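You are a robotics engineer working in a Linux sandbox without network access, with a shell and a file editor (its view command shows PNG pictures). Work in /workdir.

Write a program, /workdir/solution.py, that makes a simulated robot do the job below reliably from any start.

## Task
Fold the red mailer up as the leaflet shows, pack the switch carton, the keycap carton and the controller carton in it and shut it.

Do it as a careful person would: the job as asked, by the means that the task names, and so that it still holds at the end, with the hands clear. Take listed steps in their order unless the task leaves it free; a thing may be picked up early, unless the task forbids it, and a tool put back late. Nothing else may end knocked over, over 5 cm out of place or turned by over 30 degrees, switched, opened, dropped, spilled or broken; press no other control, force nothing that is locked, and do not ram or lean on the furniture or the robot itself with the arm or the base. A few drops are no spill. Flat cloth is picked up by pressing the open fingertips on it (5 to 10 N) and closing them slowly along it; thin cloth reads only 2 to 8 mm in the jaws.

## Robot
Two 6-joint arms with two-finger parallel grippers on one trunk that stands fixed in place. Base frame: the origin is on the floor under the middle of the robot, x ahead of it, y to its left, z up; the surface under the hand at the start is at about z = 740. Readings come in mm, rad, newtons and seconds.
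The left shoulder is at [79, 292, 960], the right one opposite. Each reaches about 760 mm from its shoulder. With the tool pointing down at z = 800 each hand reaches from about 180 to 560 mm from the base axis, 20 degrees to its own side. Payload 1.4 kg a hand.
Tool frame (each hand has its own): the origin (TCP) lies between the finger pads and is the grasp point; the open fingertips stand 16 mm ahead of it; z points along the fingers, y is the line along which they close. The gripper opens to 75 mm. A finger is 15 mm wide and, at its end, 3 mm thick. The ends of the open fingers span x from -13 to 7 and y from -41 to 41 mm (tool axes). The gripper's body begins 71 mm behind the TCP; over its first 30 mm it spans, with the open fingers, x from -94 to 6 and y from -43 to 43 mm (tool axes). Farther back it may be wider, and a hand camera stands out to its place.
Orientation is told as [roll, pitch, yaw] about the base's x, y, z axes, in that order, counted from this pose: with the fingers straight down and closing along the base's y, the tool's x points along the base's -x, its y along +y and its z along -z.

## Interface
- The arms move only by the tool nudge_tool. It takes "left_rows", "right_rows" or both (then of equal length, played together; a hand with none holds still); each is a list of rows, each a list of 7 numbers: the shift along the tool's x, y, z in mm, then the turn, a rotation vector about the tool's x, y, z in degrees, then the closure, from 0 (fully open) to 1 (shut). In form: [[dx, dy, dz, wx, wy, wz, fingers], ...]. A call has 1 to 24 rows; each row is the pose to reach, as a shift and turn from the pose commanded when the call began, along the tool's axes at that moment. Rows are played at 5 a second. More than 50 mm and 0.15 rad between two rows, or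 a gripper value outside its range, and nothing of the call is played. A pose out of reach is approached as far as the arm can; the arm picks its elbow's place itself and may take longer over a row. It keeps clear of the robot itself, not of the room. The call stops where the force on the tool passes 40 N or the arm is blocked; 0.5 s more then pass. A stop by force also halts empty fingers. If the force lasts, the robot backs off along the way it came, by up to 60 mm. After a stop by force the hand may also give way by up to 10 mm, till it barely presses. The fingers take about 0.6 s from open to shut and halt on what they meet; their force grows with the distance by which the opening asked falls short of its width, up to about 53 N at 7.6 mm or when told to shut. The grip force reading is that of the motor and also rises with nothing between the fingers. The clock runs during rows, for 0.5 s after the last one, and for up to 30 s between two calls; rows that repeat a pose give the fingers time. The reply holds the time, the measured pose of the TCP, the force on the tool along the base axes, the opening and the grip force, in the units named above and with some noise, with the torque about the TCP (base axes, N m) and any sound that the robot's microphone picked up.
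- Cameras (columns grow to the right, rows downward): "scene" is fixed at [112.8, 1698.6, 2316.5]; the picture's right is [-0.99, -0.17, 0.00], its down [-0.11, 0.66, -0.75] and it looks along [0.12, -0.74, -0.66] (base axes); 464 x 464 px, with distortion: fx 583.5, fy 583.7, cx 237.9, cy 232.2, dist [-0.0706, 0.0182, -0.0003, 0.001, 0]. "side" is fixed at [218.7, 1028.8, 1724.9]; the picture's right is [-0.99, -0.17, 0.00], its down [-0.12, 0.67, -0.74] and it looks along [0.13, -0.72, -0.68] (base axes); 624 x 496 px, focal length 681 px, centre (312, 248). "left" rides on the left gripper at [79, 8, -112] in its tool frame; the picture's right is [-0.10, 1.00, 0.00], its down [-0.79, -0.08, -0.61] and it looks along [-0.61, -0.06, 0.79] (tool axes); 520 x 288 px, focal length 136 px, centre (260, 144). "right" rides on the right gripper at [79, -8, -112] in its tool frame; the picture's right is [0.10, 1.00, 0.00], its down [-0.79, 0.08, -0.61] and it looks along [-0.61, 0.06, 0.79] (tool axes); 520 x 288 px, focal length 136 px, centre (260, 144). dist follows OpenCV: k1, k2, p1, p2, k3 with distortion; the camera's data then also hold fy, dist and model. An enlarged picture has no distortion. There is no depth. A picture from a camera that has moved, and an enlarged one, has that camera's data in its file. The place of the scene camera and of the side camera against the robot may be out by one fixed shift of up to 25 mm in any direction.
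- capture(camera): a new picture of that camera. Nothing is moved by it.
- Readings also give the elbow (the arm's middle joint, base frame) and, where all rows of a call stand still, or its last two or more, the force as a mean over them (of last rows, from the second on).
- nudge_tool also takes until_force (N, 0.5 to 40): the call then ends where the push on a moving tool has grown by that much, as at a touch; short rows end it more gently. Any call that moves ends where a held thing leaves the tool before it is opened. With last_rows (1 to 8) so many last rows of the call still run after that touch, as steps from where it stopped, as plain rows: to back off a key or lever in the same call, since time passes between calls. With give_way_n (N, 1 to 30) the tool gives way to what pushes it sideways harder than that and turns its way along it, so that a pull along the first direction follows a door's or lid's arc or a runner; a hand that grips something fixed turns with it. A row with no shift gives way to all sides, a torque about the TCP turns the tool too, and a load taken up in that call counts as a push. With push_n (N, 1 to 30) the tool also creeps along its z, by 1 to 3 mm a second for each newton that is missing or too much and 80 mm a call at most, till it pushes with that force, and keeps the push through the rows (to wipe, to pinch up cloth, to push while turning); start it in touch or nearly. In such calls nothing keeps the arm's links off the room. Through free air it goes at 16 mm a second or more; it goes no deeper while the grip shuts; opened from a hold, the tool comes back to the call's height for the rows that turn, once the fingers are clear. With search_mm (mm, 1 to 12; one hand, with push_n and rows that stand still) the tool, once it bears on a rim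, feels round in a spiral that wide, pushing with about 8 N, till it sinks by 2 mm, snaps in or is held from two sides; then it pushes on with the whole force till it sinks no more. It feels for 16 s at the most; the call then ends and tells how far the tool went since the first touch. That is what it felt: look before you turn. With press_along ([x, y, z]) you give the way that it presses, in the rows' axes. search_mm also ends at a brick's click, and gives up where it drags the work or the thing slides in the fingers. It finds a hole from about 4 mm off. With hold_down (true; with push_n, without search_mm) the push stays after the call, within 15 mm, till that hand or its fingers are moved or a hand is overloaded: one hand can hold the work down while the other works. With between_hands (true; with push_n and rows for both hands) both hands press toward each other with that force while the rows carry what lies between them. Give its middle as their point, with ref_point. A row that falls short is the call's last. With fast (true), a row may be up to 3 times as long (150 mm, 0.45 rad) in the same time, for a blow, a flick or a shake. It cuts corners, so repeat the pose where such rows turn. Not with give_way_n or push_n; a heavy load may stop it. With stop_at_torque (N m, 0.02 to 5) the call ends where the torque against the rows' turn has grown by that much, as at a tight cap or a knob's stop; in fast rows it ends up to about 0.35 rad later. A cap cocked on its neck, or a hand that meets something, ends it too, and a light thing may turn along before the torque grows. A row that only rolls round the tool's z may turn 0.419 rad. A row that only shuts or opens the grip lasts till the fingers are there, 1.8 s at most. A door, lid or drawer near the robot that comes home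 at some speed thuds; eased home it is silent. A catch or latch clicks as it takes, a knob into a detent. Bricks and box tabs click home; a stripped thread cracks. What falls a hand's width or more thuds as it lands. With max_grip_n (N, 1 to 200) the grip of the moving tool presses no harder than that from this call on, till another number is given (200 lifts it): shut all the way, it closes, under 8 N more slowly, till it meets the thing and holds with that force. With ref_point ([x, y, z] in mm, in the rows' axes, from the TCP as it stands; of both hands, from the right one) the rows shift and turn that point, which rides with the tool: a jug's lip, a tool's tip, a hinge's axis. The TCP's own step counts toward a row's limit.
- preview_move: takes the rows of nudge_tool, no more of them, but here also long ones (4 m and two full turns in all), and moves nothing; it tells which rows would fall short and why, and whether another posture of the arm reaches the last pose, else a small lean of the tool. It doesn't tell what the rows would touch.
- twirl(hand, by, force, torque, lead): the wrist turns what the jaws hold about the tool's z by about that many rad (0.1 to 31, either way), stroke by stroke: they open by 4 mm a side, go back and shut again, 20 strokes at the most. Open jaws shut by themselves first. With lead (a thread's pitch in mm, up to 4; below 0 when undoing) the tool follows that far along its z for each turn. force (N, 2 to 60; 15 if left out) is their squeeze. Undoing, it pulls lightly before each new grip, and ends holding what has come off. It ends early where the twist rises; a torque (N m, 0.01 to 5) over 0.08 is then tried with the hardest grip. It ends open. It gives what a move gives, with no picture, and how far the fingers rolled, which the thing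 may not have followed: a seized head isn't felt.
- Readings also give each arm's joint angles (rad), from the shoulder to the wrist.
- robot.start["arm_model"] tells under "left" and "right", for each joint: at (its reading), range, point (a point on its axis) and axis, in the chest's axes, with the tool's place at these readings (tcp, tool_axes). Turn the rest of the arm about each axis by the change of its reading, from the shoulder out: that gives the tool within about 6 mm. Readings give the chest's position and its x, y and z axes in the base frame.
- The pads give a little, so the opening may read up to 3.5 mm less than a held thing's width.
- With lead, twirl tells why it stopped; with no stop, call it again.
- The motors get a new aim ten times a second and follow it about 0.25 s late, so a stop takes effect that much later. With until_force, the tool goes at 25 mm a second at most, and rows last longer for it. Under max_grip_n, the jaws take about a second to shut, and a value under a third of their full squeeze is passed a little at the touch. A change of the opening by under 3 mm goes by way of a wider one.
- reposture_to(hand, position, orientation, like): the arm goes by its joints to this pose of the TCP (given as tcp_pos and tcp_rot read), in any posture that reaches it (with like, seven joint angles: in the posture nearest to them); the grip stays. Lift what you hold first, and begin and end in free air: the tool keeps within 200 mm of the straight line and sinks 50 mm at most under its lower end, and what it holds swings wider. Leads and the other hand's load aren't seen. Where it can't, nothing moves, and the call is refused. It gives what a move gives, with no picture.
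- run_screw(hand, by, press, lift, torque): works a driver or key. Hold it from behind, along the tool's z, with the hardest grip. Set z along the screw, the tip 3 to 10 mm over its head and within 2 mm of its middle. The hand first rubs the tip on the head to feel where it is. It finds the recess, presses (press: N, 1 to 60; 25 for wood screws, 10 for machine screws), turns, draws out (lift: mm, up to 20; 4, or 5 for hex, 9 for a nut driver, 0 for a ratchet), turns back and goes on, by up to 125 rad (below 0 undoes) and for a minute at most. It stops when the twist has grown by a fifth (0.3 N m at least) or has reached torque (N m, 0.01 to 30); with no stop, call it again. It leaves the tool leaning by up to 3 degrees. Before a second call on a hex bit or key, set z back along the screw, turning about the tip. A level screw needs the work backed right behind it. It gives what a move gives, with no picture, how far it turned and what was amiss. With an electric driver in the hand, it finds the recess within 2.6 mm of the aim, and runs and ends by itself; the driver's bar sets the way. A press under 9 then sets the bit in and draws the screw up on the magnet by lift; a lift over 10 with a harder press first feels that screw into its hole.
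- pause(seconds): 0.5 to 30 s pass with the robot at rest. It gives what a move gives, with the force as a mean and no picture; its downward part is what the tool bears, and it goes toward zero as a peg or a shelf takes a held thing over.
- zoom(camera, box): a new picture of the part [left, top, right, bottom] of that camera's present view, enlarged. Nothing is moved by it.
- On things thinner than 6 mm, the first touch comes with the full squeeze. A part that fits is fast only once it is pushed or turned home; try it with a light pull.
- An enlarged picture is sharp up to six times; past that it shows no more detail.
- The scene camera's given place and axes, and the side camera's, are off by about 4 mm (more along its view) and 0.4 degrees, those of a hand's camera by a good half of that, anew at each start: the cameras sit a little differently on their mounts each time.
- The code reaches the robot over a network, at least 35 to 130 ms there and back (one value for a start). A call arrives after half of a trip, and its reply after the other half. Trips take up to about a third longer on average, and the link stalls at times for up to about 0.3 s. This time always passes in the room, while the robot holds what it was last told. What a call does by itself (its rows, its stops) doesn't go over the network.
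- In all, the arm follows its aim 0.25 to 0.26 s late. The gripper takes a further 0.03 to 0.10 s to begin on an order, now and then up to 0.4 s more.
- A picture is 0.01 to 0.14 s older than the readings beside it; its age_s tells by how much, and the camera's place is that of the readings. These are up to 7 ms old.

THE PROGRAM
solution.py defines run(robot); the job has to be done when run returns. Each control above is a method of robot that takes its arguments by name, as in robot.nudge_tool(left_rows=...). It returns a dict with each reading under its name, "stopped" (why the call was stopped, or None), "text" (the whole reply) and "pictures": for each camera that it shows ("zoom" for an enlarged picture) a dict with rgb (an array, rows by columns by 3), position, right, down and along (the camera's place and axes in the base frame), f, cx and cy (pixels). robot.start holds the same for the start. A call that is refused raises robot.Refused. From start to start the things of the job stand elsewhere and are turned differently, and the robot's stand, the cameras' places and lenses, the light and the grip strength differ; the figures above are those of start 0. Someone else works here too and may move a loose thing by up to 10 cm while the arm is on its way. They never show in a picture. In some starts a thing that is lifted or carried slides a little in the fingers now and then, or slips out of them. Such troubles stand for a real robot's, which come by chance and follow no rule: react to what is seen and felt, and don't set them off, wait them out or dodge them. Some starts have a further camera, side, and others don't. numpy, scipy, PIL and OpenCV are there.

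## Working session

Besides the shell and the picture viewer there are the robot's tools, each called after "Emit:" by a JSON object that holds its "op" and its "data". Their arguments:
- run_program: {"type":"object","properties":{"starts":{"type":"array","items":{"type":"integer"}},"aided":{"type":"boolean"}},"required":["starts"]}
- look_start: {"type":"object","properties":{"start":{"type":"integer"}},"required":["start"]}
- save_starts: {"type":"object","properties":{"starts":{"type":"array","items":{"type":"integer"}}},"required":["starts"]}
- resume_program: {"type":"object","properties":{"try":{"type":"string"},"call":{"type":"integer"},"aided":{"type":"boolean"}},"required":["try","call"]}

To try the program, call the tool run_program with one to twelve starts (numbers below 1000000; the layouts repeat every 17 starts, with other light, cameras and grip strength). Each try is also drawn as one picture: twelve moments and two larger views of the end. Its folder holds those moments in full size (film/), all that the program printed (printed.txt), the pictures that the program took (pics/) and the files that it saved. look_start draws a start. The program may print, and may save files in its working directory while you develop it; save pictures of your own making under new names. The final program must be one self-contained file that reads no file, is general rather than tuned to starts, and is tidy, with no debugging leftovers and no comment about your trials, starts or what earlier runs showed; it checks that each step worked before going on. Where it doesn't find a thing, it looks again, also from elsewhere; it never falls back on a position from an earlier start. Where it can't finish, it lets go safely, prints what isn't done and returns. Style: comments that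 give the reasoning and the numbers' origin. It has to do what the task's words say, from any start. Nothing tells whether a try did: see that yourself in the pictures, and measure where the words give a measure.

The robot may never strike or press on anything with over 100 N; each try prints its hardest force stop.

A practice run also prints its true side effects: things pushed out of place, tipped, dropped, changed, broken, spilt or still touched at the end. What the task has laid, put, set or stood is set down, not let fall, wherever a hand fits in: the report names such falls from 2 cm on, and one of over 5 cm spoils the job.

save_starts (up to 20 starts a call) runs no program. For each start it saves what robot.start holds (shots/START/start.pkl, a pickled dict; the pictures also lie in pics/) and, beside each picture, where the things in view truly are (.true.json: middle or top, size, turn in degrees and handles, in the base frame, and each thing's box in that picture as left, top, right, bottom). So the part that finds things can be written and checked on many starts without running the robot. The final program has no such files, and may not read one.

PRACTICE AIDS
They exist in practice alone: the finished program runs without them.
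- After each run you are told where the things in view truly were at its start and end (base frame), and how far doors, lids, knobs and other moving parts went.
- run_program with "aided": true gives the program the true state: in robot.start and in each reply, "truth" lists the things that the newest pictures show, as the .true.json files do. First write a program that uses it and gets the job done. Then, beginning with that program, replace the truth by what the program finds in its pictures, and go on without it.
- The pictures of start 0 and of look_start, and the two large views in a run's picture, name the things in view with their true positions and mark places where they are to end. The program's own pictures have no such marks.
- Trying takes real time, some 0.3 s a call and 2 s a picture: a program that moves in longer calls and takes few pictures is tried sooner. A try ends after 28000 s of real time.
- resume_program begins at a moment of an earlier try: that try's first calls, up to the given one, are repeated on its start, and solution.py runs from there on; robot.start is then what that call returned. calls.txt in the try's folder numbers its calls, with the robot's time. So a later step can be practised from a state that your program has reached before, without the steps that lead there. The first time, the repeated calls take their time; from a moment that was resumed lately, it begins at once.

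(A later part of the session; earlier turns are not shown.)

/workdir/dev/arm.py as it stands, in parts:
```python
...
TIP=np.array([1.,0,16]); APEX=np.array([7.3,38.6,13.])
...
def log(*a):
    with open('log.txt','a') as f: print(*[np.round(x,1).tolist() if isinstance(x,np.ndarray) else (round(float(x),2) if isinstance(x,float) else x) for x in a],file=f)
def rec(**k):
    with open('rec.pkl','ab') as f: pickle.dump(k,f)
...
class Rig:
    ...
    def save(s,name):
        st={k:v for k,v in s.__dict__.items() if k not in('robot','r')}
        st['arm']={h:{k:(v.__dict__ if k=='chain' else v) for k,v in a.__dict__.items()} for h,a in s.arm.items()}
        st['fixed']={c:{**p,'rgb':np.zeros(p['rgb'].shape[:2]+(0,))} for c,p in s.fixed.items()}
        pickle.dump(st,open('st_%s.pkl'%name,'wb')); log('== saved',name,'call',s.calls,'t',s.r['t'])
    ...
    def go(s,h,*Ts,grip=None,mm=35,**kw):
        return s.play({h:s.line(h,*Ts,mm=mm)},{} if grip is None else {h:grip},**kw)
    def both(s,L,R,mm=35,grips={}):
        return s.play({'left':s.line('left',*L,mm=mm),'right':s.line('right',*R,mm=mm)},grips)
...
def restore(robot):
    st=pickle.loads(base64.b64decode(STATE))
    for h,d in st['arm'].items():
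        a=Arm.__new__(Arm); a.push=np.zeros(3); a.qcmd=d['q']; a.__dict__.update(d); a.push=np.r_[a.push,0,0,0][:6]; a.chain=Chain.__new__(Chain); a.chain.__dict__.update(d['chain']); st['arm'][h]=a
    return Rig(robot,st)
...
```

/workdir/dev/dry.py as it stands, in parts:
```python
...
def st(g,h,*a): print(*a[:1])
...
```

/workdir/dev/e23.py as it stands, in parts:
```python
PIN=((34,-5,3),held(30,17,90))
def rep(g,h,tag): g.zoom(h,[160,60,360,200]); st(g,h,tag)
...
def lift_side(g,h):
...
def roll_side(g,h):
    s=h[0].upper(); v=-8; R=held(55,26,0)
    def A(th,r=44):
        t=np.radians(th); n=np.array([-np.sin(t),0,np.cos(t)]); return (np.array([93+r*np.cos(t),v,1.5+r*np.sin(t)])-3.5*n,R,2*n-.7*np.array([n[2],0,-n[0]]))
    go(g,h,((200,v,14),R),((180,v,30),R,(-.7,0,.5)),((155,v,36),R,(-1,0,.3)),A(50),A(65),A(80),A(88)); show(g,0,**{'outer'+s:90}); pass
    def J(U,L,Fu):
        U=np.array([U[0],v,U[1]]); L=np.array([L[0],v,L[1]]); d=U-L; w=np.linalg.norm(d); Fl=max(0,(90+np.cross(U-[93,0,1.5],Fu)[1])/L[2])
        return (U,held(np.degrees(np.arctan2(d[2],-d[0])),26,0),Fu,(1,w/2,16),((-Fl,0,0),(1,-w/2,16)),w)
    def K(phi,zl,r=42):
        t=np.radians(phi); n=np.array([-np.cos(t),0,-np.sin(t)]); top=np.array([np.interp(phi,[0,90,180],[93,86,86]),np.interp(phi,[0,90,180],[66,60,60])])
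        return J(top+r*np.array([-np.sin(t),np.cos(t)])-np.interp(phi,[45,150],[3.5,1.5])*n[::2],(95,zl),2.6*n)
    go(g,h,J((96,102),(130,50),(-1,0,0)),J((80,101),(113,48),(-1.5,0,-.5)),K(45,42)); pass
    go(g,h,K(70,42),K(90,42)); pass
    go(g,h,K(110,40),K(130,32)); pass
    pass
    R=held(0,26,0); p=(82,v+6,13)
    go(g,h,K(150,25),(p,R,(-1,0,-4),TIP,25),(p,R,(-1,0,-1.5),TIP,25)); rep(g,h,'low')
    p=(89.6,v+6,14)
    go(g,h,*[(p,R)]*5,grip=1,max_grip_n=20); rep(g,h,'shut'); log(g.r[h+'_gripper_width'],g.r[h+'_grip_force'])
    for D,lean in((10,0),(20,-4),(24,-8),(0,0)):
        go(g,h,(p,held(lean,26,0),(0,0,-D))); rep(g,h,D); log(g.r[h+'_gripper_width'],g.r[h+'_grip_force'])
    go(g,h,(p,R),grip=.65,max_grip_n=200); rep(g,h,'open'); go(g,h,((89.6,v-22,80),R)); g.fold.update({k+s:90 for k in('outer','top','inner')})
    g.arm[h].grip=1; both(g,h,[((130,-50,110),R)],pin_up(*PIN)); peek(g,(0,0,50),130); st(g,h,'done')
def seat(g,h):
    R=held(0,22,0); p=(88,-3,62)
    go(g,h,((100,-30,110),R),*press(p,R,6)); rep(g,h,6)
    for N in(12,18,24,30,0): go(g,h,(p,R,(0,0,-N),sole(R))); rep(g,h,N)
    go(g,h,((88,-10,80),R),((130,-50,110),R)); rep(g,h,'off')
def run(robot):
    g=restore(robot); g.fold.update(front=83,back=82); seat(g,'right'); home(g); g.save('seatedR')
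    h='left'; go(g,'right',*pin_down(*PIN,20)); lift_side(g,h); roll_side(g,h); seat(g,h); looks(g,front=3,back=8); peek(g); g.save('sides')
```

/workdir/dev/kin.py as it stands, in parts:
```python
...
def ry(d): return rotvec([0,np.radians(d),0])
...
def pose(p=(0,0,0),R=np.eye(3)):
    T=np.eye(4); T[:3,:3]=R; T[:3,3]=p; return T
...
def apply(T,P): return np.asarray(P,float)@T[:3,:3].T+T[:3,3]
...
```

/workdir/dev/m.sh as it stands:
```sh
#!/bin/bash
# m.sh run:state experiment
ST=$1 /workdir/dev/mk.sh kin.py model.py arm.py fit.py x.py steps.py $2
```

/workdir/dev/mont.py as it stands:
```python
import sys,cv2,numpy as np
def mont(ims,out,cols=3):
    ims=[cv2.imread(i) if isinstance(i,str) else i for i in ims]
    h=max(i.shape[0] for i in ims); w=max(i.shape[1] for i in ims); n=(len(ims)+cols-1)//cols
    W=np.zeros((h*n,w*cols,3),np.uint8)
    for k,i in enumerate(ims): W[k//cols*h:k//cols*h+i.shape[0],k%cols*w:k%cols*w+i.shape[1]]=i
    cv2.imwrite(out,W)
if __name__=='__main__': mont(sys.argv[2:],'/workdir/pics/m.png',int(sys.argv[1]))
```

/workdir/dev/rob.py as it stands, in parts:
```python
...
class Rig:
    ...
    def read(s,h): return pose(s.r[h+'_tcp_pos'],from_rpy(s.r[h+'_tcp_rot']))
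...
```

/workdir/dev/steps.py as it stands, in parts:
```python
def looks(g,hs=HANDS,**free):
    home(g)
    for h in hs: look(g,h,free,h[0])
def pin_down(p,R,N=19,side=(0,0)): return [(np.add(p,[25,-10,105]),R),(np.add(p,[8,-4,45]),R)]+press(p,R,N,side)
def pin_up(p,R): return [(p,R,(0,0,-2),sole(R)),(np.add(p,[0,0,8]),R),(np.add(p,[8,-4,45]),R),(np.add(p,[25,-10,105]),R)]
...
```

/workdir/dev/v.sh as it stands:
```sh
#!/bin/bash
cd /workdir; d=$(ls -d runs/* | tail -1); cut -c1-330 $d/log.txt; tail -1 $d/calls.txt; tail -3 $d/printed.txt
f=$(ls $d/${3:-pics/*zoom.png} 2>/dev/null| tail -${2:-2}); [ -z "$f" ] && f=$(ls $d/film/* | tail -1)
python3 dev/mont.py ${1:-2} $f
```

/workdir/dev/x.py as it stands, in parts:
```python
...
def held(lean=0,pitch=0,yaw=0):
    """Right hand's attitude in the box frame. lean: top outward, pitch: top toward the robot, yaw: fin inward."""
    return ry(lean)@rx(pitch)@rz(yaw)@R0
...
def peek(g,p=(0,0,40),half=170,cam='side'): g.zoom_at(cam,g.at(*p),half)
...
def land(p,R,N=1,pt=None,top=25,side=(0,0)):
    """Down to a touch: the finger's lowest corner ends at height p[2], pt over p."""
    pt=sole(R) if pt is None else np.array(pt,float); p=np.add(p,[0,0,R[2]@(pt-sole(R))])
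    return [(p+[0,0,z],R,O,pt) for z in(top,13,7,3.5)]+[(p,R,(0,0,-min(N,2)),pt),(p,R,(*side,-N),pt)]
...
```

```bash
cd /workdir/dev; cat e13.py; echo ------; cat e20.py; echo -----; cat e21.py; echo -----; cat dry.py; echo ----; cat clr.py; cat mk.sh; cat tail.py
```

```text
def run(robot):
    g=restore(robot); g.fold={}
    hold=held(30,0,90); c=(6,0,13); O=np.zeros(3)
    def P(b,R,N,c=c,r=196,T=None):
        lid=np.interp(b,[0,14,25],[0,10,9]); p=on_panel(g,'wingR',(103,r,3),back=b,lid=lid); d=unit((p-[0,51.5,0])*[0,1,1])
        T=np.interp(b,[0,14,25],[0,2,1.5]) if T is None else T; return (p,R,-N*d+T*np.array([0,-d[2],d[1]])+[-.3*N*d[1],0,0],c)
    R=held(8,18,-10)
    both(g,'right',[((105,205,40),R,O,c),((105,205,9),R,O,c),((105,203,3),R,(0,0,-1),c)],press((5,-20,3),hold,18))
    peek(g,(0,120,40),200)
    go(g,'right',((103,196,3),R,(-.5,-2,-1),c),((103,196,3),R,(-1.2,-4.5,-1),c),*[P(b,held(8,max(18,b+14),-10),4.5) for b in (0,1,2,4,6,8,10,12,14,16,18,21,24,27,31,35,39)]); st(g,'right','pass1')
    p=P(39,R,0)[0]; go(g,'right',(p+[5,15,10],held(8,45,-10),O,c),((106,215,60),R,O,c),((105,208,8),R,O,c)); st(g,'right','off')
    c2=(6,0,2)
    go(g,'right',((103,196,19),R,(-1,-3,0),c2),*[P(b,R,4,c2) for b in(10,14,18,24,30,38,46)]); st(g,'right','46')
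    go(g,'right',*[P(b,held(15,10,-10),N,c2) for b,N in((54,3),(62,2),(70,1),(78,0),(86,0),(94,0))]); st(g,'right','94')
    peek(g,(0,50,80),200)
    R=held(15,10,-10)
    go(g,'right',*[P(b,R,0,c2,r,0) for b,r in((80,196),(65,199),(50,204),(35,210))]); st(g,'right','off')
    go(g,'left',((5,-20,40),hold),((142,15,40),held(35,-5)),*press((142,15,3),held(35,-5),18)); st(g,'left','hold')
    g.save('back2')
    go(g,'right',*[P(b,R,N,c2,196,T) for b,N,T in((40,2,.3),(50,2,.5),(60,2,.8),(70,1,1),(80,0,1.2),(90,0,1.5))],*[P(b,held(20,0,0),0,(6,0,15),184) for b in(100,110,120,130,140,144)]); st(g,'right','140')
    peek(g,(0,0,80),200)
    g.call('pause',seconds=20)
    go(g,'right',*[P(b,held(20,0,0),0,(6,0,15),184,0) for b in(130,115,100,85,70,60)]); st(g,'right','off')
    peek(g,(0,0,80),200); g.save('back3')
------
def park(g):
    for h,(x,y,yaw),to in(('left',(494,246,55),(430,370)),('right',(473,-212,7),(480,-370)),('right',(354,-318,-103+180),(370,-370))):
        T=tip_pose([x+1,y,744],rz(yaw)@R_DOWN); U=tip_pose([*to,744.5],R_DOWN)
        g.go(h,lifted(T,60),lifted(T,30),T,T,grip=0); g.go(h,T,T,grip=1,max_grip_n=20); log(g.r[h+'_gripper_width'],g.r[h+'_grip_force'])
        g.go(h,lifted(T,25),lifted(U,25),lifted(U,5),U,U); g.go(h,U,grip=0.2,max_grip_n=200); g.go(h,lifted(U,60))
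    for h in HANDS: g.arm[h].grip=1
    home(g)
def run(robot):
    g=restore(robot); g.fold={}; park(g); look(g,'right'); g.save('parked')
    hold=held(30,0,90); c=(6,0,13)
    def P(b,R,N,c=c,r=196,T=None):
        lid=np.interp(b,[0,14,25],[0,10,9]); p=on_panel(g,'wingR',(103,r,3),back=b,lid=lid); d=unit((p-[0,51.5,0])*[0,1,1])
        T=np.interp(b,[0,14,25],[0,2,1.5]) if T is None else T; return (p,R,-N*d+T*np.array([0,-d[2],d[1]])+[-.3*N*d[1],0,0],c)
    R=held(8,18,-10)
    both(g,'right',[((105,205,40),R,O,c),((105,205,9),R,O,c),((105,203,3),R,(0,0,-1),c)],press((5,-20,3),hold,18))
    go(g,'right',((103,196,3),R,(-.5,-2,-1),c),((103,196,3),R,(-1.2,-4.5,-1),c),*[P(b,held(8,max(18,b+14),-10),4.5) for b in (0,1,2,4,6,8,10,12,14,16,18,21,24,27,31,35,39)]); peek(g,(0,120,40),200); st(g,'right','pass1')
    p=P(39,R,0)[0]; go(g,'right',(p+[5,15,10],held(8,45,-10),O,c),((106,215,60),R,O,c),((105,208,8),R,O,c)); st(g,'right','off')
    pin=held(40,8,90)
    go(g,'left',((5,-20,30),hold),*press((20,-70,3),pin,19)); g.save('p1')
    c2=(6,0,2); H=np.array([0,-51.5,1.5])
    def Q(f,b,R,k=1,r=196):
        p=on_panel(g,'wingR',(103,r,3),back=b,lid=8*k); a=p-[0,51.5,1.5]; Mb=230; Fz=(295-Mb)/103; F=k*np.array([-.5,(a[1]*Fz-Mb)/a[2],Fz])
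        return (H+rx(f)@(p-H),R,rx(f)@F,c2)
    R2=held(15,8,-10)
    go(g,'right',((103,196,19),R,(-1,-3,0),c2),*[P(b,R,4,c2) for b in(10,14,18,24)],Q(5,30,R),Q(12,36,R),Q(20,38,R),Q(30,38,R)); peek(g,(0,60,80),220); st(g,'right','30')
    go(g,'right',*[Q(f,38,R2) for f in(40,50,60)]); peek(g,(0,0,100),220); st(g,'right','60')
    g.call('pause',seconds=3)
    go(g,'right',*[Q(f,b,R2,k,r) for f,b,k,r in((50,32,.6,196),(40,25,.3,197),(30,18,0,200),(20,12,0,210))],((150,220,100),R)); peek(g,(0,60,80),220); st(g,'right','off')
    go(g,'left',*[(on_panel(g,'front',(20,-70,3),front=f),pin,(0,0,-N)) for f,N in((0,8),(0,3),(6,2),(12,2),(18,2),(24,1.5),(30,1),(40,0))],((25,-60,50),pin)); home(g,'left'); peek(g,(0,60,40),220); st(g,'left','eased')
    g.fold=dict(front=25,back=16); look(g,'left',dict(front=15,back=15,lid=5,wingR=8)); g.save('tilted')
-----
def run(robot):
    g=restore(robot); h='right'; b0=g.fold['back']; w0=g.fold['wingR']+8; log(g.fold)
    e=np.radians(40); z=np.array([-np.cos(e),-np.sin(e),0]); R=axes(z,[0,0,1])
    if R[1,0]>0: R=axes(z,[0,0,-1])
    def K(f,b,out=0,N=0,w=w0):
        P=tipped(f)@panel_poses(dict(back=b,lid=g.fold['lid'],wingR=w))['wingR']
        return (apply(P,[110,170,1.5]-out*z),P[:3,:3]@R,N*P[:3,1],O)
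    pin=held(35,22,90); at=(40,-72,3)
    go(g,h,((230,0,160),held(25,5,60)),K(0,b0,90),grip=.4)
    both(g,h,[K(0,b0,50),K(0,b0,20),K(0,b0),K(0,b0)],[((100,-90,70),pin)]+press(at,pin,15))
    go(g,h,K(0,b0),K(0,b0),grip=1,max_grip_n=25); peek(g,(0,30,80),200); st(g,h,'pinch',g.r[h+'_gripper_width'],g.r[h+'_grip_force'])
    go(g,h,*[K(f,b0-(b0-55)*f/55,0,3*min(1,f/13)) for f in(5,13,20,30,40,48,55)]); show(g,55,front=55,back=55); peek(g,(0,0,100),200); st(g,h,'55')
    g.call('pause',seconds=4)
    go(g,h,*[K(f,b,0,N) for f,b,N in((45,58,2),(35,61,1),(25,63,0))])
    go(g,'left',(at,pin,(0,0,-2)),(np.add(at,[0,0,5]),pin),(np.add(at,[10,0,45]),pin),((120,-90,90),pin)); st(g,h,'unpinned')
    g.B=g.B@pose([0,-21,0]); go(g,h,K(12,64),K(0,65),K(0,65)); go(g,h,K(0,65),K(0,65),grip=.4,max_grip_n=200); go(g,h,K(0,65,40),K(0,65,90),((230,0,160),held(25,5,60)))
    for k in HANDS: g.arm[k].grip=1
    home(g); g.fold.update(front=24,back=65); peek(g,(0,0,40),200)
    for k in HANDS: look(g,k,dict(front=12,back=12,lid=5,wingR=8))
    g.save('tilted')
-----
"""dry.py run:state eN.py : play an experiment with perfect tracking and print tight spots."""
from off import *
import base64
use('kin.py','model.py','arm.py','fit.py','x.py','steps.py','clr.py',*sys.argv[2:])
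n,name=sys.argv[1].split(':'); STATE=base64.b64encode(open(rundir(int(n))+'/st_%s.pkl'%name,'rb').read())
os.makedirs('/tmp/dry',exist_ok=True); os.chdir('/tmp/dry')
def poly_dist(Y,pl):
    a=pl; b=np.roll(pl,-1,0); t=b-a; D=Y[:,None,:2]-a; s=np.clip((D*t).sum(2)/((t*t).sum(1)+1e-9),0,1)
    d=np.linalg.norm(D-s[...,None]*t,axis=2).min(1)
    cr=((a[:,1]>Y[:,1:2])!=(b[:,1]>Y[:,1:2]))&(D[...,0]<t[:,0]*D[...,1]/(t[:,1]+1e-12))
    return np.hypot(np.where(cr.sum(1)%2,0,d),Y[:,2]-1.5)-1.5
PL={n:np.array(p[3],float) for n,p in PANELS.items()}
LINK=('m5','wrist','fore')
def play(s,paths,grips={},**kw):
    n=max(len(p) for p in paths.values()); worst={}; PP={k:inv(s.B@P) for k,P in panel_poses(s.fold).items()}
    def note(k,d,lim,i):
        if d<lim and d<worst.get(k,(1e9,))[0]: worst[k]=(d,i)
    A={h:arm_points(s.arm[h],s.arm[h].aim,75*(1-s.arm[h].grip))[0] for h in HANDS}
    for i in range(n):
        for h,p in paths.items():
            a=s.arm[h]; a.grip=grips.get(h,a.grip); T,F,*w=p[min(i,len(p)-1)]; old=a.cmd; a.grip=a.grip if not w or w[0] is None else 1-w[0]/75; a.limited=kw.get('max_grip_n',200 if not getattr(a,'limited',0) else 0)<100
            a.cmd=a.command(T,F); a.q=a.qaim.copy(); d=gap(old,a.cmd)
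            if np.linalg.norm(d[:3])>50 or np.linalg.norm(d[3:])>.15: note(h[0]+' ROW TOO LONG',0,1,i)
            note(h[0]+'.STRAIN',-np.degrees(np.abs(a.qcmd-a.q).max()),-11.5,i)
            m=np.degrees(np.minimum(a.qcmd-a.chain.rng[:,0],a.chain.rng[:,1]-a.qcmd)); note('%s.j%d'%(h[0],m.argmin()+1),m.min(),6,i)
            A[h]=arm_points(a,T,75*(1-a.grip))[0]
            for part,X,r in A[h]:
                if part!='tip':
                    for k,I in PP.items(): note('%s.%s-%s'%(h[0],part,k),poly_dist(apply(I,X),PL[k]).min()-r,3 if part=='fin' else 8,i)
                note('%s.%s-table'%(h[0],part),X[:,2].min()-r-TABLE,-.7 if part=='tip' else 4,i)
                D=np.maximum(np.abs(X[:,[0,2]]-[0,823])-[160,27],0); note('%s.%s-shelf'%(h[0],part),np.linalg.norm(D,axis=1).min()-r,10,i)
        C={h:arm_points(s.arm[h],s.arm[h].cmd)[0] for h in HANDS}
        for h in paths:
            for part,X,r in C[h]:
                D=np.maximum(np.abs(X[:,[0,2]]-[0,800])-[160,50],0); note('CMD %s.%s-shelf'%(h[0],part),np.linalg.norm(D,axis=1).min()-r,15,i)
                D=np.c_[X[:,0]-60,np.abs(X[:,1])-300,np.maximum(X[:,2]-1000,0)]; note('CMD %s.%s-shoulder'%(h[0],part),np.linalg.norm(D,axis=1).min()-r,75,i)
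        for (p,X,r),(_,X2,_) in zip(A['left'],C['left']):
            for (q,Y,t),(_,Y2,_) in zip(A['right'],C['right']):
                note('hands',np.linalg.norm(X[:,None]-Y,axis=2).min()-r-t,12,i)
                if (p in LINK and q in LINK+('motor','rail')) or (q in LINK and p in('motor','rail')):
                    note('LINKS '+p+'/'+q,np.linalg.norm(X2[:,None]-Y2,axis=2).min()-r-t,(10 if 'rail' in(p,q) else 25),i)
    s.t=getattr(s,'t',0)+n*.2+.5
    if worst: print('   [%d rows]'%n,', '.join('%s %.0f@%d'%(k,*v) for k,v in worst.items()))
    return s.r
Rig.play=play; Rig.call=lambda s,n,**k: s.r; Rig.note=lambda s,r:r; Rig.save=lambda s,n:print('save',n,'t+',getattr(s,'t',0))
class Any(dict):
    def __missing__(s,k): return 63 if 'width' in k else 0
Rig.r=Any(); Rig.angles=lambda s:''
Rig.zoom=log=lambda *a:None; look=peek=lambda *a,**k:None
def st(g,h,*a): print(*a[:1])
class R_: start={}
run(R_)
----
def hand_points(open_=0.):
    """(name, points in the tool frame, radius)"""
    s=np.array([0,6,12,17,24,32,40,48,54,60,64,68,70]); back=np.interp(s,[0,17,32,48,60,68],[-4,-18,-30,-46,-67,-92]); th=np.interp(s,[0,13,29,49,70],[2.2,4.8,8.3,17.5,26])
    F=[];T=[]
    for si,b,t in zip(s,back,th):
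        for x in np.linspace(b,6,6):
            for y in(open_/2,open_/2+t):
                for sg in(-1,1): (T if si<15 else F).append([x,sg*y,16-si])
    rails=[[x,y,z] for x in np.linspace(-94,6,7) for y in np.linspace(-43,43,7) for z in(-71,-94)]
    return [('tip',np.array(T),0),('fin',np.array(F),0),('rail',np.array(rails),0),('motor',np.array([[-44,0,z] for z in(-100,-120,-140,-160)]),30),
      ('cam',np.array([[x,0,-122] for x in(20,45,70)]),7),('cam',np.array([[88,0,-122]]),19)]
def arm_points(a,T,open_=0.):
    q,e=a.chain.ik(T,a.chain.at); F,J,P=a.chain.fk(q,True); ax=J[3:,4]
    out=[(n,apply(T,p),r) for n,p,r in hand_points(open_)]
    out+=[('m5',np.array([P[4]+ax*k for k in(40,20,0,-22)]),32),('wrist',np.array([P[3],(P[3]+P[4])/2]),38),('fore',np.linspace(P[3],P[2],8),32)]
    return out,q,e
def card_dist(X,angles,skip=()):
    best=(1e9,None)
    for n,P in panel_poses(angles).items():
        if n in skip: continue
        Y=apply(inv(P),X); pl=np.array(PANELS[n][3],'f4')
        d=np.array([np.hypot(max(0,-cv2.pointPolygonTest(pl,(float(y[0]),float(y[1])),True)),y[2]-1.5)-1.5 for y in Y])
        if d.min()<best[0]: best=(d.min(),n)
    return best
def clear(g,ws,angles,tag='',limit=15,open_=0.):
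    """ws: hand -> waypoint"""
    A={}; msg=[]
    for h,w in ws.items():
        T=W(g,h,*w)[0]; A[h],q,e=arm_points(g.arm[h],T,open_ if np.isscalar(open_) else open_.get(h,0))
        m=np.degrees(np.minimum(q-g.arm[h].chain.rng[:,0],g.arm[h].chain.rng[:,1]-q))
        if e>1 or m.min()<8: msg.append('%s IK e=%.0f j%d m=%.0f'%(h[0],e,m.argmin()+1,m.min()))
        for n,X,r in A[h]:
            d,k=card_dist(apply(inv(g.B),X),angles)
            if d-r<limit and n!='tip': msg.append('%s.%s-%s %.0f'%(h[0],n,k,d-r))
            if n!='tip' and X[:,2].min()-r-TABLE<5: msg.append('%s.%s-table %.0f'%(h[0],n,X[:,2].min()-r-TABLE))
            D=np.maximum(np.abs(X[:,[0,2]]-[0,823])-[160,27],0); ds=np.linalg.norm(D,axis=1).min()-r
            if ds<limit: msg.append('%s.%s-shelf %.0f'%(h[0],n,ds))
    if len(A)==2:
        d=min((np.linalg.norm(X[:,None]-Y,axis=2).min()-r-s,n+'/'+m) for n,X,r in A['left'] for m,Y,s in A['right'])
        if d[0]<limit+25: msg.append('hands %s %.0f'%(d[1],d[0]))
    print(tag,'|',', '.join(msg))
class G0: pass
def dry(x=420,y=0):
    s=pickle.load(open('/workdir/shots/3/start.pkl','rb')); g=G0(); g.arm={h:Arm(h,s) for h in HANDS}; g.B=pose([x,y,TABLE],rz(-90)); g.fold={}; return g
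#!/bin/bash
# mk.sh files... ; ST=run:name embeds a saved state
cd /workdir/dev; cat "$@" tail.py > ../solution.py
if [ -n "$ST" ]; then f=$(ls /workdir/runs/$(printf %03d ${ST%%:*})_*/st_${ST##*:}.pkl); echo "STATE='$(base64 -w0 $f)'" >> ../solution.py; fi
python3 -m py_compile ../solution.py
_run=run
def run(robot):
    import traceback
    try: _run(robot)
    except Exception as e: log('EXC',repr(e)[:200],[f.lineno for f in traceback.extract_tb(e.__traceback__)])
```

```bash
cd /workdir/dev; cut -c1-250 ../runs/057*/log.txt | head -12; python3 - <<'E'
s=open('e23.py').read()
a=s.index('def seat'); 
s=s[:a]+'''def seat(g,h):
    R=held(4,18,90); p=np.array([89,-8,62.])
    go(g,h,((100,-30,105),R),*land(p,R,4,pt=TIP,top=22),(p,R,(0,0,-8)),(p,R,(0,0,-8))); rep(g,h,8)
    go(g,h,(p,R),((89,-12,80),R),((130,-50,110),R)); rep(g,h,'off')
def run(robot):
    g=restore(robot); g.fold.update(front=83,back=82); go(g,'left',*pin_down(*PIN,20)); seat(g,'right'); go(g,'left',*pin_up(*PIN)); looks(g,front=3,back=8); g.save('seatedR')
    h='left'; go(g,'right',*pin_down(*PIN,20)); lift_side(g,h); g.save('liftedL'); roll_side(g,h); seat(g,h); go(g,'right',*pin_up(*PIN)); looks(g,front=3,back=8); peek(g); g.save('sides')
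'''
s=s.replace("g.arm[h].grip=1; both(g,h,[((130,-50,110),R)],pin_up(*PIN)); peek(g,(0,0,50),130); st(g,h,'done')","g.arm[h].grip=1")
open('e23.py','w').write(s)
E
python3 dry.py 56:sideR e23.py; ./m.sh 56:sideR e23.py
```

```text
  !! None ['heard: click']
6 [92.1, -9.8, 51.6] F [0.1, -0.3, -1.8] back=82.6 front=83.0 fearL=89.1 lid=1.1 bearR=89.4 fearR=89.4 innerR=98.0 wingR=8.4 outerR=89.5 topR=81.2 | 423 -9 741 y-90 t0
12 [103.4, -30.6, 28.2] F [-0.0, -0.3, 0.7] back=82.6 front=83.0 fearL=89.0 lid=0.9 bearR=89.4 fearR=89.4 innerR=98.0 wingR=8.4 outerR=89.5 topR=81.2 | 419 -20 741 y-88 t0
18 [112.2, -47.0, 14.2] F [0.2, -0.3, 0.4] back=82.6 front=83.0 lid=0.8 bearR=89.4 fearR=89.4 innerR=98.0 wingR=8.4 outerR=89.5 topR=81.2 | 416 -29 741 y-86 t0
24 [118.2, -58.1, 4.4] F [0.3, -0.8, -1.5] back=82.6 front=82.9 lid=0.6 bearR=89.4 fearR=89.4 innerR=98.0 wingR=8.4 outerR=89.5 topR=81.2 | 408 -38 742 y-88 t0
30 [119.6, -60.2, 3.5] F [0.8, -1.9, -7.2] back=82.6 front=82.9 lid=0.6 bearR=89.4 fearR=89.4 innerR=98.0 wingR=8.4 outerR=89.5 topR=81.2 | 407 -37 742 y-88 t0
0 [89.2, -4.3, 55.2] F [0.1, -0.5, 3.3] back=82.6 front=82.9 fearL=88.8 bearR=89.4 fearR=89.4 innerR=98.0 wingR=8.4 outerR=89.5 topR=81.2 tuck=-0.8 | 414 -40 742 y-84 t0
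off [129.0, -50.1, 110.4] F [0.0, -0.1, -0.1] front=82.9 bearR=89.4 fearR=89.4 innerR=98.0 wingR=8.4 outerR=89.5 topR=81.2 tuck=-0.8 | 414 -40 741 y-84 t0
== saved seatedR call 213 t 446.8
caught [188.4, -14.2, 23.0] F [-0.5, -0.2, 0.2] back=82.6 front=82.9 bearL=84.4 fearL=88.8 bearR=89.4 fearR=89.4 innerR=98.1 outerR=89.5 topR=81.2 | 414 -40 741 y-84 t0
caught [188.1, -13.7, 23.3] F [-0.5, -0.1, -0.1] back=82.6 front=82.9 bearL=84.4 fearL=88.8 bearR=89.4 fearR=89.4 innerR=98.1 outerR=89.5 topR=81.2 | 414 -40 741 y-84 t0
caught [188.9, -14.2, 23.8] F [-0.6, -0.2, -0.1] back=82.6 front=82.9 bearL=84.4 fearL=88.8 bearR=89.4 fearR=89.4 innerR=98.1 outerR=89.5 topR=81.1 | 414 -40 741 y-84 t0
   [19 rows] hands 4@17
8
   [5 rows] hands 4@0
off
save seatedR t+ 15.700000000000003
   [22 rows] r.STRAIN -12@21
caught
50
off
save liftedL t+ 30.8
   [1 rows] r.STRAIN -12@0
   [8 rows] l.fin-fearL 1@7
   [7 rows] l.fin-fearL -0@2
   [5 rows] l.fin-fearL -1@4, hands 9@3
   [5 rows] l.fin-fearL -1@0, l.fin-bearL -0@3
low
   [5 rows] l.fin-fearL -1@0, l.fin-bearL 1@0
shut
   [2 rows] l.fin-fearL -1@0, l.fin-bearL 1@0
10
   [3 rows] l.fin-fearL -1@0, l.fin-bearL -0@2
20
   [2 rows] l.fin-fearL 1@0, l.fin-bearL -1@0
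24
   [5 rows] l.fin-fearL -1@3, l.fin-bearL -1@0
0
   [1 rows] l.fin-fearL -1@0
open
   [3 rows] l.fin-fearL -1@0
   [23 rows] hands 4@21
8
   [5 rows] hands 4@0
off
save sides t+ 59.900000000000006
```

```bash
cd /workdir/dev; sed -i 's/R=held(4,18,90); p=np.array(\[89,-8,62.\])/R=held(10,14,90); p=np.array([89.5,-6,62.])/' e23.py; python3 dry.py 56:sideR e23.py | grep -E "hands|LINKS|STRAIN|CMD|j[1-6]"; ./m.sh 56:sideR e23.py
```

```text
   [19 rows] hands 7@14
   [5 rows] hands 7@0
   [22 rows] r.STRAIN -12@21
   [1 rows] r.STRAIN -12@0
   [5 rows] l.fin-fearL -1@4, hands 9@3
   [22 rows] hands 7@17
   [5 rows] hands 7@0
```

Emit:
{"op": "resume_program", "data": {"try": "056_start3", "call": 198, "aided": true}}

```text
start 3: the program ran to its end; ended at 502 s after 44 calls; force stops 0; side effects: none; picture: runs/058_start3/film.png
truly, at the start (base frame, mm): red mailer middle [313.0, 25.0, 741.0], turned -89.0 degrees; switch carton middle [493.0, 246.0, 749.0], turned -125.0 degrees; red mailer inside top [317.0, 25.0, 743.0], turned -89.0 degrees; keycap carton middle [352.0, -318.0, 748.0], turned -103.0 degrees; controller carton middle [471.0, -212.0, 748.0], turned -173.0 degrees; red mailer right inner wall middle [317.0, -161.0, 741.0], turned to -0.0 degrees (shut 90.0, open 0.0); red mailer right wall top middle [316.0, -130.0, 741.0], turned to -0.0 degrees (shut 90.0, open 0.0); red mailer right outer wall middle [316.0, -97.0, 741.0], turned to -0.0 degrees (shut 90.0, open 0.0); red mailer right back ear middle [394.0, -85.0, 741.0], turned to 0.0 degrees (shut 90.0, open 0.0); red mailer right front ear middle [236.0, -89.0, 741.0], turned to -0.0 degrees (shut 90.0, open 0.0); red mailer left front ear middle [231.0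, 135.0, 741.0], turned to -0.0 degrees (shut 90.0, open 0.0); red mailer front wall middle [232.0, 23.0, 741.0], turned to 0.0 degrees (shut 90.0, open 0.0); red mailer right lid wing middle [475.0, -74.0, 741.0], turned to 0.0 degrees (shut 90.0, open 0.0); red mailer left outer wall middle [309.0, 147.0, 741.0], turned to -0.0 degrees (shut 90.0, open 0.0); red mailer left wall top middle [309.0, 180.0, 741.0], turned to -0.0 degrees (shut 90.0, open 0.0); red mailer left inner wall middle [308.0, 211.0, 741.0], turned to -0.0 degrees (shut 90.0, open 0.0)
truly, at the end (base frame, mm): red mailer middle [427.0, 1.0, 741.0], turned -91.0 degrees; switch carton middle [425.0, 371.0, 749.0], turned 180.0 degrees; red mailer inside top [431.0, 1.0, 743.0], turned -91.0 degrees; keycap carton middle [367.0, -370.0, 748.0], turned -180.0 degrees; controller carton middle [479.0, -371.0, 748.0], turned -180.0 degrees; red mailer right front ear middle [395.0, -89.0, 771.0], turned to 89.4 degrees (shut 90.0, open 0.0); red mailer left front ear middle [397.0, 92.0, 771.0], turned to 88.4 degrees (shut 90.0, open 0.0); red mailer right wall top middle [426.0, -90.0, 800.0], turned to 80.6 degrees (shut 90.0, open 0.0); red mailer right outer wall middle [426.0, -93.0, 771.0], turned to 89.5 degrees (shut 90.0, open 0.0); red mailer right inner wall middle [426.0, -86.0, 772.0], turned to 98.6 degrees (shut 90.0, open 0.0); red mailer left wall top middle [429.0, 156.0, 742.0], turned to -0.3 degrees (shut 90.0, open 0.0); red mailer left inner wall middle [430.0, 187.0, 742.0], turned to -0.4 degrees (shut 90.0, open 0.0); red mailer left outer wall middle [429.0, 123.0, 742.0], turned to 0.4 degrees (shut 90.0, open 0.0); red mailer right lid wing middle [485.0, -103.0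, 849.0], turned to 8.4 degrees (shut 90.0, open 0.0); red mailer left lid wing middle [491.0, 103.0, 849.0], turned to -0.0 degrees (shut 90.0, open 0.0); red mailer left back ear middle [461.0, 92.0, 771.0], turned to 84.8 degrees (shut 90.0, open 0.0)
truly, parts that move: red mailer right inner wall turns from 90 (shut) to 0 (open) degrees: -0 at the start, -0 to 103.3 on the way, 98.6 at the end; red mailer right wall top turns from 90 (shut) to 0 (open) degrees: -0 at the start, -0 to 80.7 on the way, 80.6 at the end; red mailer right outer wall turns from 90 (shut) to 0 (open) degrees: -0 at the start, -0 to 89.6 on the way, 89.5 at the end; red mailer right back ear turns from 90 (shut) to 0 (open) degrees: 0 at the start, 0 to 89.4 on the way, 89.4 at the end; red mailer right front ear turns from 90 (shut) to 0 (open) degrees: -0 at the start, -0 to 89.4 on the way, 89.4 at the end; red mailer left front ear turns from 90 (shut) to 0 (open) degrees: -0 at the start, -0 to 92.8 on the way, 88.4 at the end; red mailer front wall turns from 90 (shut) to 0 (open) degrees: 0 at the start, 0 to 85.8 on the way, 85.8 at the end; red mailer right lid wing turns from 90 (shut) to 0 (open) degrees: 0 at the start, 0 to 8.4 on the way, 8.4 at the end
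```

```bash
cd /workdir; dev/v.sh 3 3
```

```text
  !! None ['heard: click']
8 [90.3, -9.7, 61.1] F [0.0, 0.5, -8.3] back=82.6 front=83.0 bearL=84.7 fearL=89.3 bearR=89.4 fearR=89.4 innerR=98.5 wingR=8.4 outerR=89.5 topR=80.7 | 426 1 741 y-91 t0
off [129.8, -49.9, 108.9] F [0.2, -0.3, 0.8] back=82.6 front=83.0 bearL=84.7 fearL=89.3 fearR=89.4 innerR=98.5 wingR=8.4 outerR=89.5 topR=80.7 | 426 1 741 y-91 t0
look l [431.6, 0.6] -90.62 {'front': 82, 'back': 83} 278 0.69 0.18 T: bearL=84.7 fearL=89.3 fearR=89.4 innerR=98.5 wingR=8.4 outerR=89.5 topR=80.7 | 426 0 741 y-91 t0
look r [433.4, 1.3] -90.74 {'front': 82, 'back': 83} 179 0.47 0.23 T: bearL=84.7 fearL=89.3 fearR=89.4 innerR=98.5 wingR=8.4 outerR=89.5 topR=80.7 | 426 0 741 y-91 t0
== saved seatedR call 207 t 450.3
caught [208.7, -20.0, 23.8] F [-4.1, 0.1, -0.2] back=82.6 front=83.0 fearL=89.2 innerL=5.7 outerL=4.9 topL=6.1 lid=1.2 fearR=89.4 innerR=98.5 outerR=89.5 topR=80.7 | 426 0 741 y-91 t0
50 [154.0, -18.9, 99.3] F [0.2, 0.1, 0.1] back=82.6 front=83.0 bearL=84.7 fearL=89.2 innerR=98.5 outerR=89.5 topR=80.7 | 426 0 741 y-91 t0
off [225.1, -8.7, 11.2] F [-0.2, 0.4, 0.1] back=82.6 front=83.0 fearL=89.2 lid=1.2 innerR=98.5 wingR=8.4 outerR=89.5 topR=80.6 | 426 0 741 y-91 t0
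== saved liftedL call 214 t 467.4
low [78.4, -10.1, 6.0] F [0.3, 0.1, 1.3] back=82.6 front=83.0 bearL=84.5 fearL=90.8 lid=1.2 innerR=98.6 outerR=89.5 topR=80.6 | 426 0 741 y-91 t0
shut [91.4, -4.0, 12.1] F [0.1, -0.0, 0.7] back=82.5 front=83.0 bearL=88.7 fearL=88.6 innerR=98.6 outerR=89.5 topR=80.6 | 427 0 741 y-91 t0
1.8 57.1
10 [89.6, -5.7, 10.8] F [0.4, -0.3, -8.7] back=82.5 front=83.2 bearL=89.0 fearL=89.1 innerR=98.6 outerR=89.5 topR=80.6 | 427 1 741 y-91 t0
2.1 24.1
20 [87.7, -8.7, 8.9] F [0.8, 0.2, -18.4] back=83.0 front=84.0 bearL=93.4 fearL=92.8 innerR=98.6 outerR=89.5 topR=80.6 | 427 1 741 y-91 t0
2.8 22.3
24 [87.0, -8.7, 8.9] F [1.0, 0.5, -22.5] back=83.9 front=84.5 bearL=94.1 fearL=92.5 innerR=98.6 outerR=89.5 topR=80.6 | 427 0 741 y-91 t0
4.0 24.4
0 [90.0, -3.7, 10.2] F [0.1, -0.5, 1.8] back=83.6 front=84.9 bearL=90.7 fearL=90.4 innerR=98.6 outerR=89.5 topR=80.6 | 427 0 741 y-91 t0
2.6 15.1
open [89.8, -3.4, 11.0] F [0.1, -0.4, 1.4] back=83.6 front=84.9 bearL=84.8 fearL=89.3 innerR=98.6 outerR=89.5 topR=80.6 | 427 0 741 y-91 t0
8 [92.9, -17.7, 49.1] F [0.3, -0.4, -3.7] back=83.6 front=85.7 bearL=84.8 fearL=88.2 innerR=98.6 outerR=89.5 topR=80.6 | 427 1 741 y-91 t0
off [129.6, -50.4, 110.5] F [0.0, 0.1, -0.3] back=83.6 front=85.8 bearL=84.8 fearL=88.4 lid=1.2 bearR=89.4 innerR=98.6 wingR=8.4 outerR=89.5 topR=80.6 | 427 1 741 y-91 t0
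look l [433.3, -2.9] -90.4 {'front': 83, 'back': 83} 219 0.58 0.27 T: bearL=84.8 fearL=88.4 bearR=89.4 innerR=98.6 wingR=8.4 outerR=89.5 topR=80.6 | 427 1 741 y-91 t0
look r [430.0, 6.9] -89.4 {'front': 72, 'back': 82} 145 0.36 0.41 T: bearL=84.8 fearL=88.4 bearR=89.4 innerR=98.6 wingR=8.4 outerR=89.5 topR=80.6 | 427 1 741 y-91 t0
== saved sides call 242 t 501.3
242 501.9 s zoom
```

View /workdir/pics/m.png

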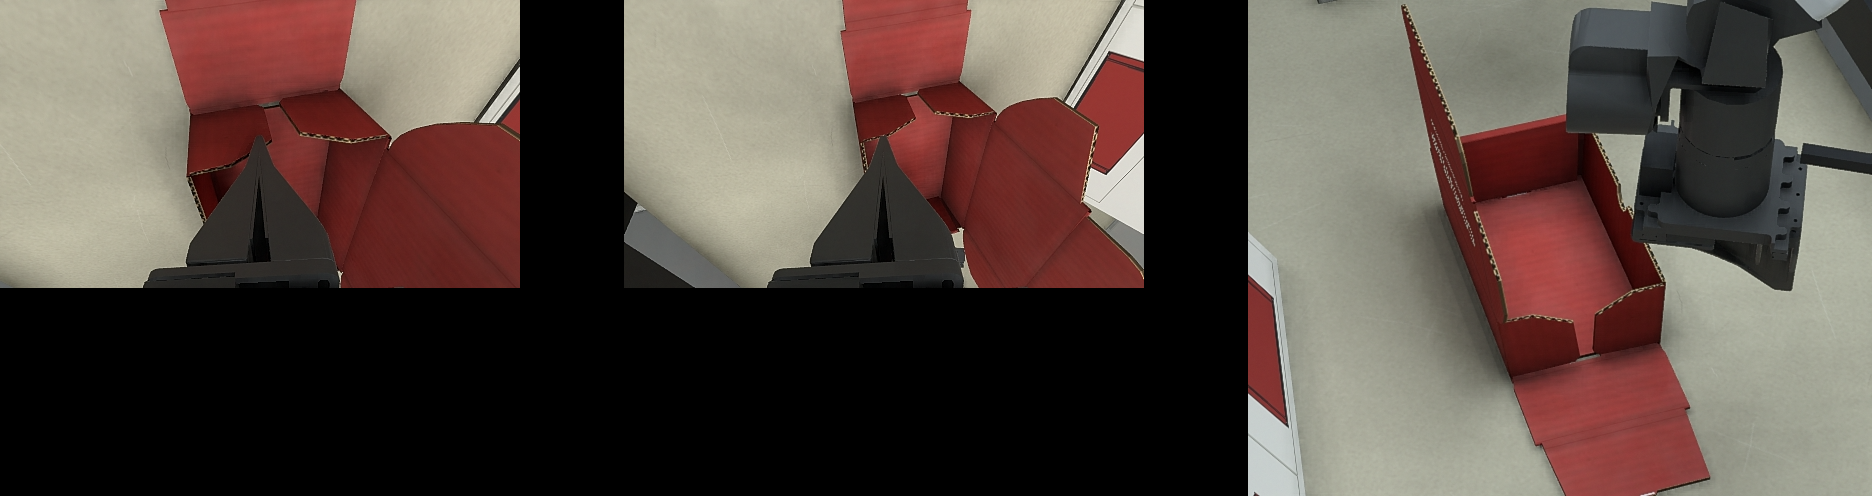

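```bash
cd /workdir/dev; python3 - <<'E'
s=open('e23.py').read()
s=s[:s.index('def run')]
open('side.py','w').write(s)
E
cat > e26.py <<'E'
def tab_lift(g,h):
    c=np.array([6,0,16.]); R=held(0,0,-90)
    go(g,h,((235,0,50),R,O,c,40),*land((221,0,0),R,1.5,pt=c,top=20),((214,0,0),R,(-2,0,-2),c),((214,0,0),R,(-3.5,0,-2),c),((214,0,0),R,(-3.5,0,-2),c)); rep(g,h,'edge')
    p=((214,0,0),R,(-3.5,0,-1.5),c)
    go(g,h,*[p]*6,grip=1,max_grip_n=30); rep(g,h,'shut'); log(g.r[h+'_gripper_width'],g.r[h+'_grip_force'])
    def E(a):
        t=np.radians(a); return ((93+121*np.cos(t),0,121*np.sin(t)),held(-a*.3,0,-90),np.array([-np.cos(t),0,-np.sin(t)])*1+min(1,a/14)*np.array([-np.sin(t),0,np.cos(t)]),c)
    go(g,h,*[E(a) for a in(0,3,8,16,25)]); rep(g,h,25); log(g.r[h+'_gripper_width'])
    go(g,h,*[E(a) for a in(35,45,55,62)]); rep(g,h,62); log(g.r[h+'_gripper_width'])
    go(g,h,E(50),E(40),E(32)); go(g,h,E(32),E(32),grip=.5,max_grip_n=200); go(g,h,((240,0,90),R,O,c)); rep(g,h,'off')
def run(robot):
    g=restore(robot); h='left'; go(g,'right',*pin_down(*PIN,20)); tab_lift(g,h); g.save('liftedL')
E
python3 dry.py 58:seatedR side.py e26.py; ./m.sh 58:seatedR "side.py e26.py"
```

```text
   [22 rows] r.STRAIN -12@21
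edge
shut
25
62
off
save liftedL t+ 18.4
```

Emit:
{"op": "resume_program", "data": {"try": "058_start3", "call": 207, "aided": true}}

```text
start 3: the program ran to its end; ended at 465 s after 5 calls; force stops 0; side effects: spares box is still touched; picture: runs/059_start3/film.png
truly, at the start (base frame, mm): red mailer middle [313.0, 25.0, 741.0], turned -89.0 degrees; switch carton middle [493.0, 246.0, 749.0], turned -125.0 degrees; red mailer inside top [317.0, 25.0, 743.0], turned -89.0 degrees; keycap carton middle [352.0, -318.0, 748.0], turned -103.0 degrees; controller carton middle [471.0, -212.0, 748.0], turned -173.0 degrees; red mailer right inner wall middle [317.0, -161.0, 741.0], turned to -0.0 degrees (shut 90.0, open 0.0); red mailer right wall top middle [316.0, -130.0, 741.0], turned to -0.0 degrees (shut 90.0, open 0.0); red mailer right outer wall middle [316.0, -97.0, 741.0], turned to -0.0 degrees (shut 90.0, open 0.0); red mailer right back ear middle [394.0, -85.0, 741.0], turned to 0.0 degrees (shut 90.0, open 0.0); red mailer right front ear middle [236.0, -89.0, 741.0], turned to -0.0 degrees (shut 90.0, open 0.0); red mailer left front ear middle [231.0, 135.0, 741.0], turned to -0.0 degrees (shut 90.0, open 0.0); red mailer front wall middle [232.0, 23.0, 741.0], turned to 0.0 degrees (shut 90.0, open 0.0); red mailer right lid wing middle [475.0, -74.0, 741.0], turned to 0.0 degrees (shut 90.0, open 0.0); red mailer left outer wall middle [309.0, 147.0, 741.0], turned to -0.0 degrees (shut 90.0, open 0.0); red mailer left wall top middle [309.0, 180.0, 741.0], turned to -0.0 degrees (shut 90.0, open 0.0); red mailer left inner wall middle [308.0, 211.0, 741.0], turned to -0.0 degrees (shut 90.0, open 0.0)
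truly, at the end (base frame, mm): red mailer middle [429.0, 0.0, 741.0], turned -92.0 degrees; switch carton middle [425.0, 371.0, 749.0], turned 180.0 degrees; red mailer inside top [433.0, -1.0, 743.0], turned -92.0 degrees; keycap carton middle [367.0, -370.0, 748.0], turned -180.0 degrees; controller carton middle [479.0, -371.0, 748.0], turned -180.0 degrees; red mailer left inner wall middle [437.0, 186.0, 742.0], turned to -0.1 degrees (shut 90.0, open 0.0); red mailer right inner wall middle [425.0, -87.0, 772.0], turned to 98.5 degrees (shut 90.0, open 0.0); red mailer right outer wall middle [425.0, -94.0, 771.0], turned to 89.5 degrees (shut 90.0, open 0.0); red mailer front wall middle [374.0, 2.0, 770.0], turned to 83.0 degrees (shut 90.0, open 0.0); red mailer right front ear middle [393.0, -89.0, 772.0], turned to 89.4 degrees (shut 90.0, open 0.0); red mailer right wall top middle [425.0, -91.0, 800.0], turned to 80.6 degrees (shut 90.0, open 0.0); red mailer back wall middle [484.0, -3.0, 770.0], turned to 82.6 degrees (shut 90.0, open 0.0); red mailer left wall top middle [435.0, 154.0, 742.0], turned to -0.1 degrees (shut 90.0, open 0.0); red mailer left outer wall middle [434.0, 122.0, 742.0], turned to 0.1 degrees (shut 90.0, open 0.0); red mailer lid middle [494.0, -3.0, 849.0], turned to 0.7 degrees (shut 90.0, open 0.0); red mailer left front ear middle [400.0, 91.0, 772.0], turned to 89.2 degrees (shut 90.0, open 0.0)
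truly, parts that move: red mailer right inner wall turns from 90 (shut) to 0 (open) degrees: -0 at the start, -0 to 103.3 on the way, 98.5 at the end; red mailer right wall top turns from 90 (shut) to 0 (open) degrees: -0 at the start, -0 to 80.7 on the way, 80.6 at the end; red mailer right outer wall turns from 90 (shut) to 0 (open) degrees: -0 at the start, -0 to 89.6 on the way, 89.5 at the end; red mailer right back ear turns from 90 (shut) to 0 (open) degrees: 0 at the start, 0 to 0 on the way, 0 at the end; red mailer right front ear turns from 90 (shut) to 0 (open) degrees: -0 at the start, -0 to 89.4 on the way, 89.4 at the end; red mailer left front ear turns from 90 (shut) to 0 (open) degrees: -0 at the start, -0 to 89.3 on the way, 89.2 at the end; red mailer front wall turns from 90 (shut) to 0 (open) degrees: 0 at the start, 0 to 83 on the way, 83 at the end; red mailer right lid wing turns from 90 (shut) to 0 (open) degrees: 0 at the start, 0 to 8.4 on the way, 8.4 at the end
```

```bash
cd /workdir; dev/v.sh 3 5
```

```text
edge [216.1, -1.4, 0.8] F [-2.9, 0.2, -2.3] back=82.6 front=83.0 fearL=89.2 lid=1.2 innerR=98.5 wingR=8.4 outerR=89.5 topR=80.7 | 426 0 741 y-91 t0
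  !! stopped in row 6 (left hand): the held thing left the tool; the commanded pose is now the measured one ['stopped in row 6 (left hand): the held thing left the tool; the commanded pose is now the measured one']
EXC Stop('stopped in row 6 (left hand): the held thing left the tool; the commanded pose is now the measured one') [536, 532, 525, 369, 217, 202]
212 465.3 s nudge_tool
```

View /workdir/pics/m.png

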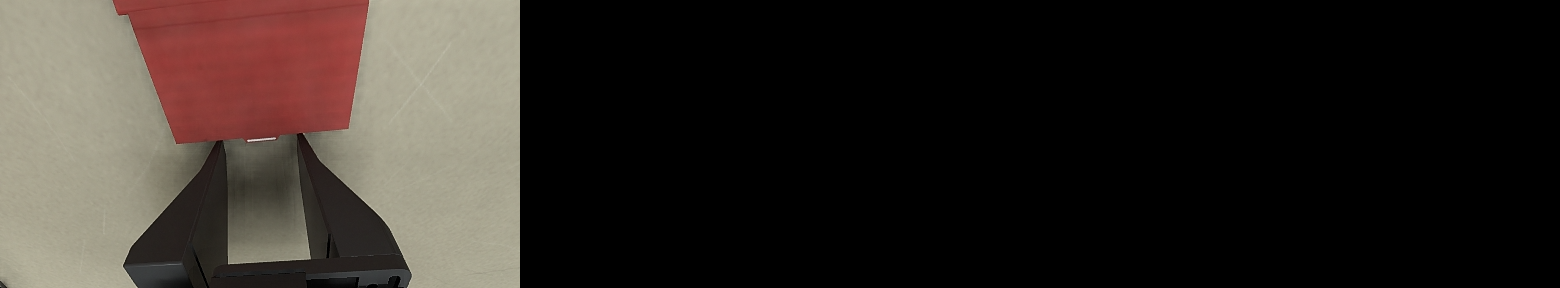

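```bash
cd /workdir; python3 - <<'E'
import pickle
f=open('runs/059_start3/rec.pkl','rb')
while True:
    try: r=pickle.load(f)
    except EOFError: break
    r=r['r']; print(r['t'],r['left_gripper_width'],r['left_grip_force'],r['left_tcp_pos'],r['left_force'])
E
python3 dev/mont.py 2 $(ls runs/059_start3/film/* | tail -1); ls runs/059_start3/film
```

```text
456.0 0.0 42.2 [324.6, 175.1, 864.6] [-1.1, 0.9, 0.6]
461.6 39.8 0.1 [429.0, 227.2, 753.2] [-0.2, 0.7, 2.3]
463.0 39.8 0.1 [429.1, 217.7, 753.6] [-0.4, 3.3, 4.3]
465.3 0.8 0.1 [431.2, 221.4, 753.6] [-0.5, -0.8, 0.1]
00_433s.png
01_433s.png
02_433s.png
03_456s.png
04_456s.png
05_456s.png
06_456s.png
07_456s.png
08_456s.png
09_465s.png
10_465s.png
11_465s.png
```

```bash
cd /workdir/dev; cat > e26.py <<'E'
GRAB=(np.array([55,-54,38.]),held(30,4,90))
def grab_front(g,o):
    p,R=GRAB
    go(g,o,(p+[35,-8,75],R,O,TIP,34),(p+[10,-2,28],R),(p,R)); go(g,o,*[(p,R)]*4,grip=1,max_grip_n=30); st(g,o,'grab',g.r[o+'_gripper_width'])
def release_front(g,o):
    p,R=GRAB
    go(g,o,(p,R),(p,R,O,TIP,30),(p+[10,-2,28],R),(p+[35,-8,75],R),max_grip_n=200); g.arm[o].grip=1
def under_flap(g,h):
    p,R=GRAB; T=pose([150,0,5])@pose(O,ry(7))@pose([-150,0,0]); S=held(55,26,0); v=-8
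    both(g,h,[((255,v,50),S),((245,v,15),S)],[(apply(T,p),T[:3,:3]@R)]); peek(g,(0,0,40),230); st(g,h,'tilted')
    go(g,h,((195,v,9),S))
    both(g,h,[((190,v,20),S)],[(p+[0,0,3],R),(p,R,(0,0,-3)),(p+[0,1,0],held(30,0,90),(0,0,-14))]); peek(g,(0,0,40),230); st(g,h,'down')
def run(robot):
    g=restore(robot); h='left'; grab_front(g,'right'); under_flap(g,h); g.save('liftedL'); roll_side(g,h); seat(g,h); release_front(g,'right'); looks(g,front=3,back=8); peek(g); g.save('sides')
E
sed -i 's/go(g,h,((200,v,14),R),((180,v,30)/go(g,h,((180,v,30)/' side.py
python3 dry.py 58:seatedR side.py e26.py | grep -v fin-.ear; ./m.sh 58:seatedR "side.py e26.py"
```

```text
   [4 rows] r.fin-front -0@0
grab
   [12 rows] r.fin-front -0@0
tilted
   [6 rows] r.fin-front -1@4
down
save liftedL t+ 10.100000000000001
   [1 rows] r.fin-front -1@0
low
shut
10
20
24
0
open
8
off
   [9 rows] r.fin-front -1@0
save sides t+ 38.8
```

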